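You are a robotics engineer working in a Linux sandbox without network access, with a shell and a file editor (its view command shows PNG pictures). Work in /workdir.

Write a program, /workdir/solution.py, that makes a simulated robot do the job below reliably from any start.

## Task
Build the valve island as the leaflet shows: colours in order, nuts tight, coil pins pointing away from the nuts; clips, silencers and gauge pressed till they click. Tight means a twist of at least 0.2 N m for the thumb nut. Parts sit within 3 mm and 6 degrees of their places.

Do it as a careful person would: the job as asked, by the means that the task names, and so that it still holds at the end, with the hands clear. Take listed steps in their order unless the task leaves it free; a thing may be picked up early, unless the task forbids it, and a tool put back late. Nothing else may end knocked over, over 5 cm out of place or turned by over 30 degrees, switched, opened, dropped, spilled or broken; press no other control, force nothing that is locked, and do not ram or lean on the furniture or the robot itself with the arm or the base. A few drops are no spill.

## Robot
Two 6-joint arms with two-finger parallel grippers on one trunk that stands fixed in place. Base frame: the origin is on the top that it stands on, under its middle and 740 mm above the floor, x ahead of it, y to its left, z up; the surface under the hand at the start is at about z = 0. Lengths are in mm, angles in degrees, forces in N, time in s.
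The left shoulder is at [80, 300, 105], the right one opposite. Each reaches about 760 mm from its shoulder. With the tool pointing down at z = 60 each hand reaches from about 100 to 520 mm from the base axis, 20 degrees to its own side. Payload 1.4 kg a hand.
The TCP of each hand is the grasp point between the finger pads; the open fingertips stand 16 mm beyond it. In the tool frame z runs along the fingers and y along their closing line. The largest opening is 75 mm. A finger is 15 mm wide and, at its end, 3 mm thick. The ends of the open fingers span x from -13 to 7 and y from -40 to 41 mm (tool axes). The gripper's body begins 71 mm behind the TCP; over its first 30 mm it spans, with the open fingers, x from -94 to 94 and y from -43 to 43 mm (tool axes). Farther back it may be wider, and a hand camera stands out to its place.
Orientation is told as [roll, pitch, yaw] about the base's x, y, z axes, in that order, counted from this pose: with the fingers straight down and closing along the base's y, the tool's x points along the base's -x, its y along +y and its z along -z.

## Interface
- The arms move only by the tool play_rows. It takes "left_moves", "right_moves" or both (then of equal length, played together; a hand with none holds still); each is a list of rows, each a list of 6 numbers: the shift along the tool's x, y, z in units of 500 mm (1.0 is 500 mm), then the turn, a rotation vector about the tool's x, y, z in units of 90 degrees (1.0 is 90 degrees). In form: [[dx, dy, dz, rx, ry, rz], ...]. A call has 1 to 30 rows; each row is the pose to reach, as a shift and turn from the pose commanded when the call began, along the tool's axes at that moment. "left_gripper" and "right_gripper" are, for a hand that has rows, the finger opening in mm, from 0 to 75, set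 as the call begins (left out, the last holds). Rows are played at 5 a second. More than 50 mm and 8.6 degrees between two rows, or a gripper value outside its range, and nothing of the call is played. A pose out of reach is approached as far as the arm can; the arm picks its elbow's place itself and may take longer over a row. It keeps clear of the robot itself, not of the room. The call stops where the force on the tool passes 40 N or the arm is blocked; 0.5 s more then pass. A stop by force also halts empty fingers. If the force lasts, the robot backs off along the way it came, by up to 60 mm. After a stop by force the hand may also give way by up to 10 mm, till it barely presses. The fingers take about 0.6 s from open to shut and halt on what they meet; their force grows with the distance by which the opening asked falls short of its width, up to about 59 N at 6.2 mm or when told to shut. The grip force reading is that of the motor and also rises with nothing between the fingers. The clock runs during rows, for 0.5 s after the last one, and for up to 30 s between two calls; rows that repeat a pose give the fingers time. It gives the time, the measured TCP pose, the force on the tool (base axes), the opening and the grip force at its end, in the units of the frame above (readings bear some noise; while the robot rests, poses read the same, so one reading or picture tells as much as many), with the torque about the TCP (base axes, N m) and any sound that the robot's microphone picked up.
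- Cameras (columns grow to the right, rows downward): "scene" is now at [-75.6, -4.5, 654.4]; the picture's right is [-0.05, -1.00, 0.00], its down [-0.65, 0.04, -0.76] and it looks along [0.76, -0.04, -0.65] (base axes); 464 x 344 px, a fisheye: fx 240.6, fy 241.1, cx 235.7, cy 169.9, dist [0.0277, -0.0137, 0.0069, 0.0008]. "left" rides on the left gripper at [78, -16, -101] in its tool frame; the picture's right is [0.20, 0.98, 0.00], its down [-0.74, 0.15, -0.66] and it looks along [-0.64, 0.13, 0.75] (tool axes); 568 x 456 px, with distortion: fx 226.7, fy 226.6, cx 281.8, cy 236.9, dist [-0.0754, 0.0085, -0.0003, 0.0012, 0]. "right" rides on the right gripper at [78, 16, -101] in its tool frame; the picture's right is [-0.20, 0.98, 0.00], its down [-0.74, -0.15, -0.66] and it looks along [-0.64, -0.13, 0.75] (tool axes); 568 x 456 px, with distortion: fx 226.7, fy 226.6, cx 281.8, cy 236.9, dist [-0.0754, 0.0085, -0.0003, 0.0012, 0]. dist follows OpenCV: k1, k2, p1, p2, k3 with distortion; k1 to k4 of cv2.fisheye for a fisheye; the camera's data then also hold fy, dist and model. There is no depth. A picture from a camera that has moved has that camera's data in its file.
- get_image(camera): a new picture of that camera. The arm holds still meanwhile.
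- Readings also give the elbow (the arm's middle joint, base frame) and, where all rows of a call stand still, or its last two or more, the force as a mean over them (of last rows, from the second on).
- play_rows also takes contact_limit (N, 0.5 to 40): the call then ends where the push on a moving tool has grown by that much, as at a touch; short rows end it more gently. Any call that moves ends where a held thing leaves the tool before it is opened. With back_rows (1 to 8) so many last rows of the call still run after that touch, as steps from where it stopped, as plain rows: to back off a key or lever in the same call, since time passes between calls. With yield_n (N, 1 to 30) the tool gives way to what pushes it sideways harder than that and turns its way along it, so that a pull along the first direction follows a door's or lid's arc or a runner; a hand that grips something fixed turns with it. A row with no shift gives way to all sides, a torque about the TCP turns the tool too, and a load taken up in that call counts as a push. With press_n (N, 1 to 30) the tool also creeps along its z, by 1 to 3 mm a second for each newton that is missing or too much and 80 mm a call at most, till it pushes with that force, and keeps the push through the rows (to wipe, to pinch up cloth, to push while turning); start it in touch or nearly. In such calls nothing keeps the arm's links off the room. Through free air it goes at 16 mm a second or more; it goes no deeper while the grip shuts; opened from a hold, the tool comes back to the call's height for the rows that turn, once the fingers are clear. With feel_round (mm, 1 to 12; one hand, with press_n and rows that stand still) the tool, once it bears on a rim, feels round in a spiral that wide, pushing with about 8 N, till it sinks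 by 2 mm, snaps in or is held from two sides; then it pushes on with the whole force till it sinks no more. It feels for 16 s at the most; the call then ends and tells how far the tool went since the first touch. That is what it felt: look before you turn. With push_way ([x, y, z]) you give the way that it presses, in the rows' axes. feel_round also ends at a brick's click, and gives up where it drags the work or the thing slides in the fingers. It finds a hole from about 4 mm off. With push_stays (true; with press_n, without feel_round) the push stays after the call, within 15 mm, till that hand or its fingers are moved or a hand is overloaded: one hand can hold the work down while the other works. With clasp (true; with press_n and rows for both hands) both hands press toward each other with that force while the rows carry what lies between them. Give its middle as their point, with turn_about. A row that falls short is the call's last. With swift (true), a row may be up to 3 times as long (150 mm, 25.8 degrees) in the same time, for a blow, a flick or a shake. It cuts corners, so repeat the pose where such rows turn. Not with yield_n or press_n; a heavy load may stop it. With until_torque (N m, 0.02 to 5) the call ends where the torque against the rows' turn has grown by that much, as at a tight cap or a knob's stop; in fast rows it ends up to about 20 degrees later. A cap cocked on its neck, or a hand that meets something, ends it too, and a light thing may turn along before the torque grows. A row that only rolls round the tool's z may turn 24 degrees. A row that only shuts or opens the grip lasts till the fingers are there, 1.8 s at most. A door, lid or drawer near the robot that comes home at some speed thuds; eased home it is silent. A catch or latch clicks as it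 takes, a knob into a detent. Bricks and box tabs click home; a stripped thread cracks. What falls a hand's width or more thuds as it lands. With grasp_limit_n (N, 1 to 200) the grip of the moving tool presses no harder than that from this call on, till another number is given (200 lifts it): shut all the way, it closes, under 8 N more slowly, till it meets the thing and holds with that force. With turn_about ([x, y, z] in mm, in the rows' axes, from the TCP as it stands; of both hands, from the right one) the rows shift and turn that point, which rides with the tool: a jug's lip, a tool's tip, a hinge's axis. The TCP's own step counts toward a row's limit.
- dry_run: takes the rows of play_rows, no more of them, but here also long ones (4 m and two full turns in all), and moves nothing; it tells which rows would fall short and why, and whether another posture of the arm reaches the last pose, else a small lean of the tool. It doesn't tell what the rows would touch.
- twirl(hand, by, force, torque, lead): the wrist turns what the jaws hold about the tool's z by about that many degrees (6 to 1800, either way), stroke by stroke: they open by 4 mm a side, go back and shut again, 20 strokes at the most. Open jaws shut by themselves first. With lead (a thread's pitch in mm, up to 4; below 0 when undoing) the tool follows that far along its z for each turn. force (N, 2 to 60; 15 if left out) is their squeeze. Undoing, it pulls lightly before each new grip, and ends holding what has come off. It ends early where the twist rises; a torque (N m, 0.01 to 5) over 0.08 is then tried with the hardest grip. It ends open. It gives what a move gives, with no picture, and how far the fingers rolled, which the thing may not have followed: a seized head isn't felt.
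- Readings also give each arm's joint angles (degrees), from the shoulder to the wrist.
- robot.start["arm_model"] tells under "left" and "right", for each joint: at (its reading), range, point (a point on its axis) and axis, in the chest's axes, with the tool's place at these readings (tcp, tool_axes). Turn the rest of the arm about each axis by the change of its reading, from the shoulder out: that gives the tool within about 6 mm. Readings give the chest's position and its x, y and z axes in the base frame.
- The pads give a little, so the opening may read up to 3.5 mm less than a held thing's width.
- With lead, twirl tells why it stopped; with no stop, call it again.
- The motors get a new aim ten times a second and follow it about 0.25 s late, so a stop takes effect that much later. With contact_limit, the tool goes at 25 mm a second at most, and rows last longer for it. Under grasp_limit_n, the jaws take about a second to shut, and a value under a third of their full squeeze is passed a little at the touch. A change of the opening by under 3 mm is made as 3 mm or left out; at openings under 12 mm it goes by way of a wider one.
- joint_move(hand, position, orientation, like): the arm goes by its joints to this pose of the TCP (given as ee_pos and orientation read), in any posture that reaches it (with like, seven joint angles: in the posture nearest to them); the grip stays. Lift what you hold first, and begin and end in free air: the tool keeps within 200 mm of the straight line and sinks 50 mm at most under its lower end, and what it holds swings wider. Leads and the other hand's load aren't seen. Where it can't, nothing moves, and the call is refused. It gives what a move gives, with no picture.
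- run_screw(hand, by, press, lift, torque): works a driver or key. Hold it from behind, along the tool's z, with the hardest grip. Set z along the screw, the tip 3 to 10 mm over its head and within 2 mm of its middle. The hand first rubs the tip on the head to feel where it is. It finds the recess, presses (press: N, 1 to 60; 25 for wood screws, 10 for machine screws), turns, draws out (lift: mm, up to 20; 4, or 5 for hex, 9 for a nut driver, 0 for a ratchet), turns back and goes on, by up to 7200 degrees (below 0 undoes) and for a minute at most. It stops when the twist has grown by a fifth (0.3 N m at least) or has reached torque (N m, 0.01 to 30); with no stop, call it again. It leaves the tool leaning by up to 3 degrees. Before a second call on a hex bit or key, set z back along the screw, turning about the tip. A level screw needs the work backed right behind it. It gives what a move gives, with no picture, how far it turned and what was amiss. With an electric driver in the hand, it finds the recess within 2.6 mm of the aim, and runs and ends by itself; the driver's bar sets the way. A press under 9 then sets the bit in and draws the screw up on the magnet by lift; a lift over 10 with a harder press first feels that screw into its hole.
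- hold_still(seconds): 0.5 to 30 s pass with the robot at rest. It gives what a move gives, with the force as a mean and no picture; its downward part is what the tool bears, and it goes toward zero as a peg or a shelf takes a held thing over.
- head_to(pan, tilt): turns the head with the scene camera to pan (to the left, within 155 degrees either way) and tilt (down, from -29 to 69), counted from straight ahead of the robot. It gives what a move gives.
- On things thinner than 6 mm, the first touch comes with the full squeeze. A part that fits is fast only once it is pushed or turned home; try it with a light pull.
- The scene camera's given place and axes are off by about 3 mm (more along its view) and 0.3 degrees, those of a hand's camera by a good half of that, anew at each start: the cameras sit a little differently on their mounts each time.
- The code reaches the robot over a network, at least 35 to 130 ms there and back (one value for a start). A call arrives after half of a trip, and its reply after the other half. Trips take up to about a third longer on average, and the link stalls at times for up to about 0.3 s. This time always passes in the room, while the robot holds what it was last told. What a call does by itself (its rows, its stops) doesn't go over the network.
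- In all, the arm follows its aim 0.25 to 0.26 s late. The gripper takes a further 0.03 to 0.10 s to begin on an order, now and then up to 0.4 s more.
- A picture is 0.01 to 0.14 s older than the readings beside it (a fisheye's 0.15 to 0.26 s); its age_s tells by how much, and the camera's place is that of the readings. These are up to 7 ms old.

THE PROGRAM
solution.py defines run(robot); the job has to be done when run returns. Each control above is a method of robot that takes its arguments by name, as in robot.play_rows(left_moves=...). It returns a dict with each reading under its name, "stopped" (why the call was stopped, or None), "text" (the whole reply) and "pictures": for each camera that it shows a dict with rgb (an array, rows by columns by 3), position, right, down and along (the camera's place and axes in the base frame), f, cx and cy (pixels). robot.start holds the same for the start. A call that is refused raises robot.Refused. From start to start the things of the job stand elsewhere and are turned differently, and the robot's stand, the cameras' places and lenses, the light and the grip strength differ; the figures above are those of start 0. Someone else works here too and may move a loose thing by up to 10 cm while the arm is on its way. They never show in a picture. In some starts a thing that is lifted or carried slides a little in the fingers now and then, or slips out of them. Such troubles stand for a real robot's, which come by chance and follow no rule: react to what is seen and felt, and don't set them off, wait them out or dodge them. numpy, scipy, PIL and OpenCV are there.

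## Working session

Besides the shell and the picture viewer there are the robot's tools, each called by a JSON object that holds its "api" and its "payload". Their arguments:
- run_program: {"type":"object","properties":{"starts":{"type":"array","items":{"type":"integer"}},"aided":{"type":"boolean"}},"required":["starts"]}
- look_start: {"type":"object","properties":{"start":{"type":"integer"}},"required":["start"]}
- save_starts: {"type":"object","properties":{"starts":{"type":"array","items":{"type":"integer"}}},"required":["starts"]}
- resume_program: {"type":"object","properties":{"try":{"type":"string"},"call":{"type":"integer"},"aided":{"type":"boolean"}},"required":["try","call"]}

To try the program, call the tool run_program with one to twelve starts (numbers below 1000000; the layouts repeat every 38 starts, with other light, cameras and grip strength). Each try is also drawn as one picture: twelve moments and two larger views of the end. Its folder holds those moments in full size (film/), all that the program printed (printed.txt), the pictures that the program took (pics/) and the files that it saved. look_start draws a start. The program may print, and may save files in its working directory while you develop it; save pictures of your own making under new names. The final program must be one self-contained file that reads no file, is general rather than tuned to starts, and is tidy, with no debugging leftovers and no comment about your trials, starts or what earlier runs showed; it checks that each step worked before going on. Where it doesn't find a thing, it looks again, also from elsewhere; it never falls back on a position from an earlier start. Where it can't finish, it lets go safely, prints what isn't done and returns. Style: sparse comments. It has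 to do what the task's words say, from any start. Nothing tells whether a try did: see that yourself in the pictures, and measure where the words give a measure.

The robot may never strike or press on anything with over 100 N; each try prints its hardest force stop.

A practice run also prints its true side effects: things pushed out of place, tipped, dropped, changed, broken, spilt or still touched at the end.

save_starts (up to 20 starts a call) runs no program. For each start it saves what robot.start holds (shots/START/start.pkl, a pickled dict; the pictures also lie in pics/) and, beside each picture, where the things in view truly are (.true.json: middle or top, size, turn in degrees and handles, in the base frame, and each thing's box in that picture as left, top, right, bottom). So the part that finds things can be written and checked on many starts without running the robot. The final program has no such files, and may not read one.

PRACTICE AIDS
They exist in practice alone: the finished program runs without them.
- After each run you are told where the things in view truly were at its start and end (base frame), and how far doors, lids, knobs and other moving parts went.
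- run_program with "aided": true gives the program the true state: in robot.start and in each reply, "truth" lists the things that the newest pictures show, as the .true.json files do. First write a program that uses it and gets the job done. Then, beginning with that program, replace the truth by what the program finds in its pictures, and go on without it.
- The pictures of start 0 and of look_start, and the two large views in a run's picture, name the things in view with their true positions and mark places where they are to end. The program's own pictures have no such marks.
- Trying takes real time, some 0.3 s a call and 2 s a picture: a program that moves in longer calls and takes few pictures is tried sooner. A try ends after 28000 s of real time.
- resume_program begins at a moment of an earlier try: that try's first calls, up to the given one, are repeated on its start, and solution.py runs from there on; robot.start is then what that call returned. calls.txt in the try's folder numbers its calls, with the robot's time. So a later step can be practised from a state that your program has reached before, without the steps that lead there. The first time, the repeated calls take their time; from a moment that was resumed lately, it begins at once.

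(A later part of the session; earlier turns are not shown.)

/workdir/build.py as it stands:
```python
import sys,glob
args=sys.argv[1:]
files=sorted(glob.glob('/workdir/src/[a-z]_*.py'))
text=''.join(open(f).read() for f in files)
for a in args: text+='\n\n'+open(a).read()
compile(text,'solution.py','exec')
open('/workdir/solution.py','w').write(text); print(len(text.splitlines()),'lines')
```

{"api": "run_program", "payload": {"starts": [202,126,88,50,204,128,52,57,64,66], "aided": true}}

```text
start 202: the program ran to its end; ended at 320 s after 123 calls; force stops 0; side effects: none; picture: runs/021_start202/film.png
truly, at the start (base frame, mm): blue pilot valve middle [171.0, -217.0, 35.0], turned 133.0 degrees; black valve coil middle [191.0, -442.0, 15.0], turned -168.0 degrees; silver pilot valve middle [286.0, 303.0, 35.0], turned -164.0 degrees; green valve coil middle [118.0, -531.0, 15.0], turned 101.0 degrees; red pilot valve middle [48.0, -112.0, 35.0], turned 85.0 degrees; green valve coil middle [428.0, -309.0, 15.0], turned -42.0 degrees; silver pilot valve middle [411.0, 97.0, 35.0], turned 11.0 degrees; black valve coil middle [165.0, -660.0, 15.0], turned 159.0 degrees; thumb nut middle [224.0, 222.0, 9.0], turned 39.0 degrees; coil clip middle [133.0, -387.0, 7.0], turned 152.0 degrees; thumb nut middle [236.0, 54.0, 9.0], turned -19.0 degrees; coil clip middle [467.0, -600.0, 7.0], turned -98.0 degrees; thumb nut middle [336.0, 124.0, 9.0], turned -78.0 degrees; coil clip middle [207.0, -348.0, 7.0], turned -63.0 degrees; thumb nut middle [324.0, 26.0, 9.0], turned -157.0 degrees; coil clip middle [4.0, -355.0, 7.0], turned -169.0 degrees
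truly, at the end (base frame, mm): blue pilot valve middle [171.0, -217.0, 35.0], turned 133.0 degrees; black valve coil middle [191.0, -442.0, 15.0], turned -168.0 degrees; silver pilot valve middle [286.0, 303.0, 35.0], turned -164.0 degrees; green valve coil middle [118.0, -531.0, 15.0], turned 101.0 degrees; red pilot valve middle [48.0, -112.0, 35.0], turned 85.0 degrees; green valve coil middle [428.0, -309.0, 15.0], turned -42.0 degrees; silver pilot valve middle [411.0, 97.0, 35.0], turned 11.0 degrees; black valve coil middle [165.0, -660.0, 15.0], turned 159.0 degrees; thumb nut middle [224.0, 222.0, 9.0], turned 39.0 degrees; coil clip middle [133.0, -387.0, 7.0], turned 152.0 degrees; thumb nut middle [236.0, 54.0, 9.0], turned -19.0 degrees; coil clip middle [467.0, -600.0, 7.0], turned -98.0 degrees; thumb nut middle [336.0, 124.0, 9.0], turned -78.0 degrees; coil clip middle [207.0, -348.0, 7.0], turned -63.0 degrees; thumb nut middle [324.0, 26.0, 9.0], turned -157.0 degrees; coil clip middle [15.0, -357.0, 7.0], turned -178.0 degrees
trouble stopped in row 1 (right hand): the held thing left the tool; the commanded pose is now the measured one
layout 12 stopped the job takes too long
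done 0 troubles 2 calls 124 real 558 cpu 127

start 126: the program ran to its end; ended at 325 s after 124 calls; force stops 0; side effects: none; picture: runs/021_start126/film.png
truly, at the start (base frame, mm): blue pilot valve middle [171.0, -217.0, 35.0], turned 133.0 degrees; black valve coil middle [191.0, -442.0, 15.0], turned -168.0 degrees; silver pilot valve middle [286.0, 303.0, 35.0], turned -164.0 degrees; green valve coil middle [118.0, -531.0, 15.0], turned 101.0 degrees; red pilot valve middle [48.0, -112.0, 35.0], turned 85.0 degrees; green valve coil middle [428.0, -309.0, 15.0], turned -42.0 degrees; silver pilot valve middle [411.0, 97.0, 35.0], turned 11.0 degrees; black valve coil middle [165.0, -660.0, 15.0], turned 159.0 degrees; thumb nut middle [224.0, 222.0, 9.0], turned 39.0 degrees; coil clip middle [133.0, -387.0, 7.0], turned 152.0 degrees; thumb nut middle [236.0, 54.0, 9.0], turned -19.0 degrees; coil clip middle [467.0, -600.0, 7.0], turned -98.0 degrees; thumb nut middle [336.0, 124.0, 9.0], turned -78.0 degrees; coil clip middle [207.0, -348.0, 7.0], turned -63.0 degrees; thumb nut middle [324.0, 26.0, 9.0], turned -157.0 degrees; coil clip middle [4.0, -355.0, 7.0], turned -169.0 degrees
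truly, at the end (base frame, mm): blue pilot valve middle [171.0, -217.0, 35.0], turned 133.0 degrees; black valve coil middle [191.0, -442.0, 15.0], turned -168.0 degrees; silver pilot valve middle [286.0, 303.0, 35.0], turned -164.0 degrees; green valve coil middle [118.0, -531.0, 15.0], turned 101.0 degrees; red pilot valve middle [48.0, -112.0, 35.0], turned 85.0 degrees; green valve coil middle [428.0, -309.0, 15.0], turned -42.0 degrees; silver pilot valve middle [411.0, 97.0, 35.0], turned 11.0 degrees; black valve coil middle [165.0, -660.0, 15.0], turned 159.0 degrees; thumb nut middle [224.0, 222.0, 9.0], turned 39.0 degrees; coil clip middle [129.0, -29.0, 7.0], turned 129.0 degrees; thumb nut middle [236.0, 54.0, 9.0], turned -19.0 degrees; coil clip middle [467.0, -600.0, 7.0], turned -98.0 degrees; thumb nut middle [336.0, 124.0, 9.0], turned -78.0 degrees; coil clip middle [207.0, -348.0, 7.0], turned -63.0 degrees; thumb nut middle [324.0, 26.0, 9.0], turned -157.0 degrees; coil clip middle [15.0, -345.0, 7.0], turned -160.0 degrees
trouble no clip could be picked up
layout 12 stopped the job takes too long
done 0 troubles 2 calls 125 real 535 cpu 106

start 88: the program ran to its end; ended at 442 s after 175 calls; force stops 0; side effects: none; picture: runs/021_start88/film.png
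truly, at the start (base frame, mm): blue pilot valve middle [171.0, -217.0, 35.0], turned 133.0 degrees; black valve coil middle [191.0, -442.0, 15.0], turned -168.0 degrees; silver pilot valve middle [286.0, 303.0, 35.0], turned -164.0 degrees; green valve coil middle [118.0, -531.0, 15.0], turned 101.0 degrees; red pilot valve middle [48.0, -112.0, 35.0], turned 85.0 degrees; green valve coil middle [428.0, -309.0, 15.0], turned -42.0 degrees; silver pilot valve middle [411.0, 97.0, 35.0], turned 11.0 degrees; black valve coil middle [165.0, -660.0, 15.0], turned 159.0 degrees; thumb nut middle [224.0, 222.0, 9.0], turned 39.0 degrees; coil clip middle [133.0, -387.0, 7.0], turned 152.0 degrees; thumb nut middle [236.0, 54.0, 9.0], turned -19.0 degrees; coil clip middle [467.0, -600.0, 7.0], turned -98.0 degrees; thumb nut middle [336.0, 124.0, 9.0], turned -78.0 degrees; coil clip middle [207.0, -348.0, 7.0], turned -63.0 degrees; thumb nut middle [324.0, 26.0, 9.0], turned -157.0 degrees; coil clip middle [4.0, -355.0, 7.0], turned -169.0 degrees
truly, at the end (base frame, mm): blue pilot valve middle [171.0, -217.0, 35.0], turned 133.0 degrees; black valve coil middle [191.0, -442.0, 15.0], turned -168.0 degrees; silver pilot valve middle [286.0, 303.0, 35.0], turned -164.0 degrees; green valve coil middle [118.0, -531.0, 15.0], turned 101.0 degrees; red pilot valve middle [48.0, -112.0, 35.0], turned 85.0 degrees; green valve coil middle [428.0, -309.0, 15.0], turned -42.0 degrees; silver pilot valve middle [411.0, 97.0, 35.0], turned 11.0 degrees; black valve coil middle [165.0, -660.0, 15.0], turned 159.0 degrees; thumb nut middle [224.0, 222.0, 9.0], turned 39.0 degrees; coil clip middle [133.0, -387.0, 7.0], turned 152.0 degrees; thumb nut middle [236.0,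 54.0, 9.0], turned -19.0 degrees; coil clip middle [467.0, -600.0, 7.0], turned -98.0 degrees; thumb nut middle [336.0, 124.0, 9.0], turned -78.0 degrees; coil clip middle [207.0, -348.0, 7.0], turned -63.0 degrees; thumb nut middle [324.0, 26.0, 9.0], turned -157.0 degrees; coil clip middle [4.0, -355.0, 7.0], turned -169.0 degrees
trouble no clip could be picked up
layout 12 stopped the job takes too long
done 0 troubles 2 calls 176 real 683 cpu 109

start 50: the program ran to its end; ended at 333 s after 132 calls; force stops 0; side effects: none; picture: runs/021_start50/film.png
truly, at the start (base frame, mm): blue pilot valve middle [171.0, -217.0, 35.0], turned 133.0 degrees; black valve coil middle [191.0, -442.0, 15.0], turned -168.0 degrees; silver pilot valve middle [286.0, 303.0, 35.0], turned -164.0 degrees; green valve coil middle [118.0, -531.0, 15.0], turned 101.0 degrees; red pilot valve middle [48.0, -112.0, 35.0], turned 85.0 degrees; green valve coil middle [428.0, -309.0, 15.0], turned -42.0 degrees; silver pilot valve middle [411.0, 97.0, 35.0], turned 11.0 degrees; black valve coil middle [165.0, -660.0, 15.0], turned 159.0 degrees; thumb nut middle [224.0, 222.0, 9.0], turned 39.0 degrees; coil clip middle [133.0, -387.0, 7.0], turned 152.0 degrees; thumb nut middle [236.0, 54.0, 9.0], turned -19.0 degrees; coil clip middle [467.0, -600.0, 7.0], turned -98.0 degrees; thumb nut middle [336.0, 124.0, 9.0], turned -78.0 degrees; coil clip middle [207.0, -348.0, 7.0], turned -63.0 degrees; thumb nut middle [324.0, 26.0, 9.0], turned -157.0 degrees; coil clip middle [4.0, -355.0, 7.0], turned -169.0 degrees
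truly, at the end (base frame, mm): blue pilot valve middle [171.0, -217.0, 35.0], turned 133.0 degrees; black valve coil middle [191.0, -442.0, 15.0], turned -168.0 degrees; silver pilot valve middle [286.0, 303.0, 35.0], turned -164.0 degrees; green valve coil middle [118.0, -531.0, 15.0], turned 101.0 degrees; red pilot valve middle [48.0, -112.0, 35.0], turned 85.0 degrees; green valve coil middle [428.0, -309.0, 15.0], turned -42.0 degrees; silver pilot valve middle [411.0, 97.0, 35.0], turned 11.0 degrees; black valve coil middle [165.0, -660.0, 15.0], turned 159.0 degrees; thumb nut middle [224.0, 222.0, 9.0], turned 39.0 degrees; coil clip middle [133.0, -387.0, 7.0], turned 152.0 degrees; thumb nut middle [236.0, 54.0, 9.0], turned -19.0 degrees; coil clip middle [467.0, -600.0, 7.0], turned -98.0 degrees; thumb nut middle [336.0, 124.0, 9.0], turned -78.0 degrees; coil clip middle [207.0, -348.0, 7.0], turned -63.0 degrees; thumb nut middle [324.0, 26.0, 9.0], turned -157.0 degrees; coil clip middle [4.0, -355.0, 7.0], turned -169.0 degrees
trouble no clip could be picked up
layout 12 stopped the job takes too long
done 0 troubles 2 calls 133 real 577 cpu 94

start 204: the program ran to its end; ended at 235 s after 72 calls; force stops 0; side effects: none; picture: runs/021_start204/film.png
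truly, at the start (base frame, mm): blue pilot valve middle [455.0, 63.0, 35.0], turned -41.0 degrees; black valve coil middle [295.0, -349.0, 15.0], turned -83.0 degrees; silver pilot valve middle [338.0, 291.0, 35.0], turned -95.0 degrees; green valve coil middle [192.0, 30.0, 15.0], turned 117.0 degrees; red pilot valve middle [176.0, 207.0, 35.0], turned -154.0 degrees; green valve coil middle [292.0, -158.0, 15.0], turned 173.0 degrees; silver pilot valve middle [445.0, 400.0, 35.0], turned 153.0 degrees; black valve coil middle [125.0, -202.0, 15.0], turned -144.0 degrees; thumb nut middle [309.0, 425.0, 9.0], turned 103.0 degrees; thumb nut middle [470.0, 132.0, 9.0], turned 170.0 degrees; coil clip middle [76.0, 9.0, 7.0], turned -159.0 degrees; coil clip middle [175.0, -313.0, 7.0], turned -170.0 degrees; thumb nut middle [572.0, 307.0, 9.0], turned 32.0 degrees; coil clip middle [379.0, -283.0, 7.0], turned -80.0 degrees; plug-in silencer middle [284.0, -231.0, 9.0], turned -78.0 degrees; plug-in silencer middle [389.0, -159.0, 9.0], turned -126.0 degrees
truly, at the end (base frame, mm): blue pilot valve middle [455.0, 63.0, 35.0], turned -41.0 degrees; black valve coil middle [295.0, -349.0, 15.0], turned -83.0 degrees; silver pilot valve middle [338.0, 291.0, 35.0], turned -95.0 degrees; green valve coil middle [192.0, 30.0, 15.0], turned 117.0 degrees; red pilot valve middle [176.0, 207.0, 35.0], turned -154.0 degrees; green valve coil middle [292.0, -158.0, 15.0], turned 173.0 degrees; silver pilot valve middle [445.0, 400.0, 35.0], turned 153.0 degrees; black valve coil middle [125.0, -202.0, 15.0], turned -144.0 degrees; thumb nut middle [309.0, 425.0, 9.0], turned 103.0 degrees; coil clip middle [255.0, -44.0, 7.0], turned 176.0 degrees; thumb nut middle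 [470.0, 132.0, 9.0], turned 170.0 degrees; coil clip middle [223.0, 101.0, 7.0], turned 152.0 degrees; thumb nut middle [185.0, 354.0, 9.0], turned -148.0 degrees; coil clip middle [175.0, -313.0, 7.0], turned -170.0 degrees; thumb nut middle [572.0, 307.0, 9.0], turned 32.0 degrees; coil clip middle [379.0, -283.0, 7.0], turned -80.0 degrees
layout 14 held True at 217
done 0 troubles 0 calls 73 real 505 cpu 104

start 128: the program ran to its end; ended at 187 s after 65 calls; force stops 0; side effects: none; picture: runs/021_start128/film.png
truly, at the start (base frame, mm): blue pilot valve middle [455.0, 63.0, 35.0], turned -41.0 degrees; black valve coil middle [295.0, -349.0, 15.0], turned -83.0 degrees; silver pilot valve middle [338.0, 291.0, 35.0], turned -95.0 degrees; green valve coil middle [192.0, 30.0, 15.0], turned 117.0 degrees; red pilot valve middle [176.0, 207.0, 35.0], turned -154.0 degrees; green valve coil middle [292.0, -158.0, 15.0], turned 173.0 degrees; silver pilot valve middle [445.0, 400.0, 35.0], turned 153.0 degrees; black valve coil middle [125.0, -202.0, 15.0], turned -144.0 degrees; thumb nut middle [309.0, 425.0, 9.0], turned 103.0 degrees; coil clip middle [255.0, -44.0, 7.0], turned 176.0 degrees; thumb nut middle [470.0, 132.0, 9.0], turned 170.0 degrees; coil clip middle [76.0, 9.0, 7.0], turned -159.0 degrees; thumb nut middle [185.0, 354.0, 9.0], turned -148.0 degrees; coil clip middle [175.0, -313.0, 7.0], turned -170.0 degrees; thumb nut middle [572.0, 307.0, 9.0], turned 32.0 degrees; coil clip middle [379.0, -283.0, 7.0], turned -80.0 degrees
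truly, at the end (base frame, mm): blue pilot valve middle [455.0, 63.0, 35.0], turned -41.0 degrees; black valve coil middle [295.0, -349.0, 15.0], turned -83.0 degrees; silver pilot valve middle [338.0, 291.0, 35.0], turned -95.0 degrees; green valve coil middle [192.0, 30.0, 15.0], turned 117.0 degrees; red pilot valve middle [176.0, 207.0, 35.0], turned -154.0 degrees; green valve coil middle [292.0, -158.0, 15.0], turned 173.0 degrees; silver pilot valve middle [445.0, 400.0, 35.0], turned 153.0 degrees; black valve coil middle [125.0, -202.0, 15.0], turned -144.0 degrees; thumb nut middle [309.0, 425.0, 9.0], turned 103.0 degrees; coil clip middle [255.0, -44.0, 7.0], turned 176.0 degrees; thumb nut middle [470.0, 132.0, 9.0], turned 170.0 degrees; coil clip middle [229.0, 98.0, 7.0], turned -38.0 degrees; thumb nut middle [185.0, 354.0, 9.0], turned -148.0 degrees; coil clip middle [175.0, -313.0, 7.0], turned -170.0 degrees; thumb nut middle [572.0, 307.0, 9.0], turned 32.0 degrees; coil clip middle [379.0, -283.0, 7.0], turned -80.0 degrees
layout 14 held True at 170
done 0 troubles 0 calls 66 real 426 cpu 81

start 52: the program ran to its end; ended at 210 s after 65 calls; force stops 0; side effects: none; picture: runs/021_start52/film.png
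truly, at the start (base frame, mm): blue pilot valve middle [455.0, 63.0, 35.0], turned -41.0 degrees; black valve coil middle [295.0, -349.0, 15.0], turned -83.0 degrees; silver pilot valve middle [338.0, 291.0, 35.0], turned -95.0 degrees; green valve coil middle [192.0, 30.0, 15.0], turned 117.0 degrees; red pilot valve middle [176.0, 207.0, 35.0], turned -154.0 degrees; green valve coil middle [292.0, -158.0, 15.0], turned 173.0 degrees; silver pilot valve middle [445.0, 400.0, 35.0], turned 153.0 degrees; black valve coil middle [125.0, -202.0, 15.0], turned -144.0 degrees; thumb nut middle [309.0, 425.0, 9.0], turned 103.0 degrees; coil clip middle [255.0, -44.0, 7.0], turned 176.0 degrees; thumb nut middle [470.0, 132.0, 9.0], turned 170.0 degrees; coil clip middle [76.0, 9.0, 7.0], turned -159.0 degrees; coil clip middle [175.0, -313.0, 7.0], turned -170.0 degrees; thumb nut middle [572.0, 307.0, 9.0], turned 32.0 degrees; coil clip middle [379.0, -283.0, 7.0], turned -80.0 degrees; plug-in silencer middle [284.0, -231.0, 9.0], turned -78.0 degrees
truly, at the end (base frame, mm): blue pilot valve middle [455.0, 63.0, 35.0], turned -41.0 degrees; black valve coil middle [295.0, -349.0, 15.0], turned -83.0 degrees; silver pilot valve middle [338.0, 291.0, 35.0], turned -95.0 degrees; green valve coil middle [192.0, 30.0, 15.0], turned 117.0 degrees; red pilot valve middle [176.0, 207.0, 35.0], turned -154.0 degrees; green valve coil middle [292.0, -158.0, 15.0], turned 173.0 degrees; silver pilot valve middle [445.0, 400.0, 35.0], turned 153.0 degrees; black valve coil middle [125.0, -202.0, 15.0], turned -144.0 degrees; thumb nut middle [309.0, 425.0, 9.0], turned 103.0 degrees; thumb nut middle [470.0, 132.0, 9.0], turned 170.0 degrees; coil clip middle [121.0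, 83.0, 7.0], turned -175.0 degrees; thumb nut middle [185.0, 354.0, 9.0], turned -148.0 degrees; thumb nut middle [572.0, 307.0, 9.0], turned 32.0 degrees; plug-in silencer middle [284.0, -231.0, 9.0], turned -78.0 degrees; plug-in silencer middle [389.0, -159.0, 9.0], turned -126.0 degrees; pressure gauge middle [601.0, -290.0, 22.0], turned 145.0 degrees
layout 14 held True at 191
done 0 troubles 0 calls 66 real 488 cpu 100

start 57: the program ran to its end; ended at 223 s after 87 calls; force stops 0; side effects: none; picture: runs/021_start57/film.png
truly, at the start (base frame, mm): blue pilot valve middle [120.0, -159.0, 35.0], turned -34.0 degrees; black valve coil middle [276.0, -445.0, 15.0], turned 14.0 degrees; silver pilot valve middle [186.0, -302.0, 35.0], turned -57.0 degrees; green valve coil middle [405.0, -644.0, 15.0], turned -72.0 degrees; red pilot valve middle [549.0, -19.0, 35.0], turned 130.0 degrees; green valve coil middle [361.0, -451.0, 15.0], turned -76.0 degrees; silver pilot valve middle [239.0, 111.0, 35.0], turned 161.0 degrees; black valve coil middle [394.0, -550.0, 15.0], turned -33.0 degrees; thumb nut middle [345.0, -25.0, 9.0], turned 116.0 degrees; thumb nut middle [460.0, 229.0, 9.0], turned -173.0 degrees; coil clip middle [460.0, -327.0, 7.0], turned 8.0 degrees; thumb nut middle [90.0, -9.0, 9.0], turned 149.0 degrees; coil clip middle [223.0, -518.0, 7.0], turned -157.0 degrees; thumb nut middle [232.0, -73.0, 9.0], turned -99.0 degrees; coil clip middle [608.0, -585.0, 7.0], turned -17.0 degrees; plug-in silencer middle [304.0, -519.0, 9.0], turned -108.0 degrees
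truly, at the end (base frame, mm): blue pilot valve middle [120.0, -159.0, 35.0], turned -34.0 degrees; black valve coil middle [276.0, -445.0, 15.0], turned 14.0 degrees; silver pilot valve middle [186.0, -302.0, 35.0], turned -57.0 degrees; green valve coil middle [405.0, -644.0, 15.0], turned -72.0 degrees; red pilot valve middle [549.0, -19.0, 35.0], turned 130.0 degrees; green valve coil middle [361.0, -451.0, 15.0], turned -76.0 degrees; silver pilot valve middle [239.0, 111.0, 35.0], turned 161.0 degrees; black valve coil middle [394.0, -550.0, 15.0], turned -33.0 degrees; thumb nut middle [345.0, -25.0, 9.0], turned 116.0 degrees; coil clip middle [91.0, -418.0, 7.0], turned 176.0 degrees; thumb nut middle [460.0, 229.0, 9.0], turned -173.0 degrees; coil clip middle [460.0, -327.0, 7.0], turned 8.0 degrees; thumb nut middle [90.0, -9.0, 9.0], turned 149.0 degrees; coil clip middle [223.0, -518.0, 7.0], turned -157.0 degrees; thumb nut middle [232.0, -73.0, 9.0], turned -99.0 degrees; coil clip middle [151.0, -50.0, 7.0], turned 84.0 degrees
layout 19 held True at 204
done 0 troubles 0 calls 88 real 492 cpu 83

start 64: the program ran to its end; ended at 184 s after 69 calls; force stops 0; side effects: none; picture: runs/021_start64/film.png
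truly, at the start (base frame, mm): blue pilot valve middle [454.0, -114.0, 35.0], turned 54.0 degrees; black valve coil middle [259.0, -491.0, 15.0], turned -8.0 degrees; silver pilot valve middle [298.0, 18.0, 35.0], turned 84.0 degrees; green valve coil middle [81.0, -456.0, 15.0], turned -94.0 degrees; red pilot valve middle [97.0, -88.0, 35.0], turned -155.0 degrees; green valve coil middle [435.0, -367.0, 15.0], turned 163.0 degrees; silver pilot valve middle [212.0, 168.0, 35.0], turned 19.0 degrees; black valve coil middle [225.0, -198.0, 15.0], turned -35.0 degrees; thumb nut middle [416.0, 8.0, 9.0], turned 5.0 degrees; thumb nut middle [403.0, 100.0, 9.0], turned -139.0 degrees; coil clip middle [224.0, -301.0, 7.0], turned -115.0 degrees; thumb nut middle [172.0, 12.0, 9.0], turned -58.0 degrees; thumb nut middle [559.0, 57.0, 9.0], turned 98.0 degrees; coil clip middle [164.0, -660.0, 7.0], turned -165.0 degrees; plug-in silencer middle [480.0, -196.0, 9.0], turned 85.0 degrees; plug-in silencer middle [481.0, -677.0, 9.0], turned -40.0 degrees
truly, at the end (base frame, mm): blue pilot valve middle [454.0, -114.0, 35.0], turned 54.0 degrees; black valve coil middle [259.0, -491.0, 15.0], turned -8.0 degrees; silver pilot valve middle [298.0, 18.0, 35.0], turned 84.0 degrees; green valve coil middle [81.0, -456.0, 15.0], turned -94.0 degrees; red pilot valve middle [97.0, -88.0, 35.0], turned -155.0 degrees; green valve coil middle [435.0, -367.0, 15.0], turned 163.0 degrees; silver pilot valve middle [212.0, 168.0, 35.0], turned 19.0 degrees; black valve coil middle [225.0, -198.0, 15.0], turned -35.0 degrees; thumb nut middle [416.0, 8.0, 9.0], turned 5.0 degrees; coil clip middle [226.0, -414.0, 7.0], turned 166.0 degrees; thumb nut middle [403.0, 100.0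, 9.0], turned -139.0 degrees; coil clip middle [224.0, -301.0, 7.0], turned -115.0 degrees; thumb nut middle [172.0, 12.0, 9.0], turned -58.0 degrees; coil clip middle [335.0, -676.0, 7.0], turned 3.0 degrees; thumb nut middle [559.0, 57.0, 9.0], turned 98.0 degrees; coil clip middle [164.0, -660.0, 7.0], turned -165.0 degrees
layout 26 held True at 167
done 0 troubles 0 calls 70 real 414 cpu 69

start 66: the program ran to its end; ended at 324 s after 127 calls; force stops 0; side effects: none; picture: runs/021_start66/film.png
truly, at the start (base frame, mm): blue pilot valve middle [427.0, -13.0, 35.0], turned -119.0 degrees; black valve coil middle [170.0, -286.0, 15.0], turned 148.0 degrees; silver pilot valve middle [209.0, 146.0, 35.0], turned 179.0 degrees; green valve coil middle [146.0, -622.0, 15.0], turned 124.0 degrees; red pilot valve middle [314.0, 37.0, 35.0], turned -112.0 degrees; green valve coil middle [512.0, -494.0, 15.0], turned 87.0 degrees; silver pilot valve middle [126.0, 4.0, 35.0], turned -45.0 degrees; black valve coil middle [468.0, -358.0, 15.0], turned -77.0 degrees; thumb nut middle [434.0, -135.0, 9.0], turned -130.0 degrees; coil clip middle [394.0, -463.0, 7.0], turned 10.0 degrees; thumb nut middle [204.0, -51.0, 9.0], turned -91.0 degrees; coil clip middle [150.0, -385.0, 7.0], turned -94.0 degrees; thumb nut middle [213.0, -169.0, 9.0], turned 141.0 degrees; thumb nut middle [429.0, 91.0, 9.0], turned -130.0 degrees; coil clip middle [403.0, -630.0, 7.0], turned 87.0 degrees; plug-in silencer middle [645.0, -497.0, 9.0], turned 129.0 degrees
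truly, at the end (base frame, mm): blue pilot valve middle [427.0, -13.0, 35.0], turned -119.0 degrees; black valve coil middle [170.0, -286.0, 15.0], turned 148.0 degrees; silver pilot valve middle [209.0, 146.0, 35.0], turned 179.0 degrees; green valve coil middle [146.0, -622.0, 15.0], turned 124.0 degrees; red pilot valve middle [314.0, 37.0, 35.0], turned -112.0 degrees; green valve coil middle [226.0, -546.0, 15.0], turned -150.0 degrees; silver pilot valve middle [126.0, 4.0, 35.0], turned -45.0 degrees; black valve coil middle [468.0, -358.0, 15.0], turned -77.0 degrees; thumb nut middle [434.0, -135.0, 9.0], turned -130.0 degrees; coil clip middle [394.0, -463.0, 7.0], turned 10.0 degrees; thumb nut middle [204.0, -51.0, 9.0], turned -91.0 degrees; coil clip middle [150.0, -385.0, 7.0], turned -94.0 degrees; thumb nut middle [213.0, -169.0, 9.0], turned 141.0 degrees; coil clip middle [555.0, -622.0, 7.0], turned 32.0 degrees; thumb nut middle [429.0, 91.0, 9.0], turned -130.0 degrees; coil clip middle [403.0, -630.0, 7.0], turned 87.0 degrees
  r = _umath_linalg.det(a, signature=signature)
trouble SVD did not converge
layout 28 held True at 302
done 0 troubles 1 calls 128 real 624 cpu 104
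```

```bash
cd /workdir && python build.py && python lint.py | grep -v "unused local"; wc -l solution.py; grep -n -B3 -A25 "ODD" runs/021_start66/trace.txt | head -80
```

```text
2489 lines
unused globals []
never read []
never set ['Refused', 'default_rng', 'get_image', 'head_to', 'hold_still', 'joint_move', 'normal', 'play_rows', 'start', 'suppress']
long lines []
2489 solution.py
12-212 #80  grasp FAIL right lean -45 w 51.5 17.6 51.6 ROUGH fit 0.15 [-1.0 -2.3 2.0] off 
13-215 #82  inspect right silencer [664.1 -507.3] ['silencer r0 0.70']
14-223 #85  jump right
15:227 #87 ODD Traceback (most recent call last):
16-  File "solution.py", line 2548, in g
17-    try: r = f(s, *a, **k)
18-             ~^^^^^^^^^^^^
19-  File "solution.py", line 2070, in grasp
20-    arm.follow(above, arm.line(shift(0, 0, 1) @ T, above[-1]), speed=0.35, settle=True)
21-                      ~~~~~~~~^^^^^^^^^^^^^^^^^^^^^^^^^^^^^^^
22-  File "solution.py", line 996, in line
23-    step = gap(A, T)
24-  File "solution.py", line 63, in gap
25-    return np.r_[D[:3, 3], turn_of(D)]
26-                           ~~~~~~~^^^
27-  File "solution.py", line 23, in turn_of
28-    return Rotation.from_matrix(T[:3, :3]).as_rotvec(degrees=True)
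29-           ~~~~~~~~~~~~~~~~~~~~^^^^^^^^^^^
30-  File "scipy/spatial/transform/_rotation.pyx", line 1159, in scipy.spatial.transform._rotation.Rotation.from_matrix
32-    u, s, vh = gufunc(a, signature=signature)
33-               ~~~~~~^^^^^^^^^^^^^^^^^^^^^^^^
35-    raise LinAlgError("SVD did not converge")
36-numpy.linalg.LinAlgError: SVD did not converge
37-
38-227 #87 TROUBLE SVD did not converge _raise_linalgerror_svd_nonconvergence<svd<scipy.spatial.transform._rot
39-227 #87  +recover 
40-232 #88  +relocate 
```

```bash
cd /workdir && cut -c1-220 runs/021_start88/trace.txt | head -120
```

```text
16 #7  jump left
20 #9  jump right
85 #33 prepared [298.4 -193.8] 20 weak ['black coil']
85 #33 layout 12
92 #35  inspect right clip [3.5 -357.1] ['gauge r1 0.42', 'clip r0 0.88']
96 #37  inspect right clip [7.3 -359.7] ['clip r0 0.80']
102 #39  inspect right clip [7.5 -359.4] ['clip r0 0.89']
102 #39  +shove right
113 #43   > right hand : row 1 (row 1: the arm would meet the robot's body; short by 8.0 mm 
117 #45  jump right
121 #48  inspect right clip [6.5 -359.5] ['clip r0 0.94']
121 #48  +shove right
134 #52   > right hand : row 3 (row 3: the arm would meet the robot's body; short by 4.0 mm 
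139 #54  jump right
159 #62  grasp FAIL right lean 29 w 54.1 20 54 ROUGH fit 0.87 [-0.5 -0.9 -0.6] off 
162 #65  inspect right clip [5.5 -359.9] ['clip r0 0.86']
162 #65  +shove right
180 #70   > right hand : row 3 (row 3: the arm would meet the robot's body; short by 9.0 mm 
185 #72  jump right
195 #76   > right hand : row 5 (row 5: the arm would meet the robot's body; short by 10.0 mm
197 #78  grasp FAIL right lean 24 w 53.6 20 54 ROUGH fit 0.76 [0.4 0.7 -0.2] off 
201 #79   > right hand : row 11 (row 11: joint 1 at its end (1 is at the shoulder); short by
202 #80  jump right
206 #83  inspect right clip [5.7 -360.1] ['clip r0 0.80']
206 #83  +shove right
233 #89  jump right
240 #92   > right hand : row 3 (row 3: the arm would meet the robot's body; short by 12.0 mm
244 #94  jump right
254 #98   > right hand : row 4 (row 4: the arm would meet the robot's body; short by 3.0 mm 
257 #100  grasp FAIL right lean 24 w 54.2 20 54 ROUGH fit 0.81 [1.0 2.5 -0.3] off 
260 #101   > right hand : row 6 (row 6: joint 1 at its end (1 is at the shoulder); short by 3
261 #102  jump right
264 #105  inspect right clip [5.5 -360.1] ['clip r0 0.79']
264 #105  +shove right
279 #110   > right hand : row 3 (row 3: the arm would meet the robot's body; short by 9.0 mm 
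283 #112  jump right
293 #116   > right hand : row 4 (row 4: the arm would meet the robot's body; short by 4.0 mm 
295 #118  grasp FAIL right lean 19 w 40.0 20 40 ROUGH fit 0.74 [1.5 1.9 0.2] off 
299 #119   > right hand : row 9 (row 9: joint 1 at its end (1 is at the shoulder); short by 1
300 #120  jump right
303 #123  inspect right clip [5.7 -360.5] ['clip r0 0.93']
303 #123  +shove right
318 #128   > right hand : row 1 (row 1: the arm would meet the robot's body; short by 5.0 mm 
322 #130  jump right
328 #132   > right hand : row 18 (row 18: the arm would meet the robot's body; short by 5.0 m
328 #132  grasp FAIL right lean 40 w 40.0 20 40 ROUGH fit 0.91 [-1.6 0.5 0.3] off 
328 #132  +shove right
335 #134  jump right
344 #138   > right hand : row 3 (row 3: the arm would meet the robot's body; short by 7.0 mm 
348 #140  jump right
354 #142   > right hand : row 17 (row 17: the arm would meet the robot's body; short by 5.0 m
354 #142  grasp FAIL right lean 40 w 40.0 20 40 ROUGH fit 0.93 [-2.2 1.2 -0.6] off 
354 #142  +shove right
360 #143   > right hand : row 11 (row 11: joint 1 at its end (1 is at the shoulder); short by
361 #144  jump right
372 #149   > right hand : row 1 (row 1: the arm would meet the robot's body; short by 8.0 mm 
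376 #151  jump right
382 #153   > right hand : row 19 (row 19: the arm would meet the robot's body; short by 6.0 m
382 #153  grasp FAIL right lean 40 w 40.0 20 40 ROUGH fit 0.90 [-2.4 0.7 -0.7] off 
382 #153 TROUBLE no clip could be picked up fetch
382 #153  +recover 
386 #155  jump right
390 #156  +relocate 
392 #159  +shove right
411 #164  jump right
418 #167   > right hand : row 3 (row 3: the arm would meet the robot's body; short by 9.0 mm 
422 #169  jump right
422 #169  grasp FAIL right lean 24 w 0.00 20 54 ROUGH fit 0.93 [-0.7 0.5 0.1] off 
422 #169  +shove right
433 #172   > right hand : row 2 (row 2: the arm would meet the robot's body; short by 8.0 mm 
433 #172 TROUBLE the job takes too long look_at<inspect
438 #174  jump right
```

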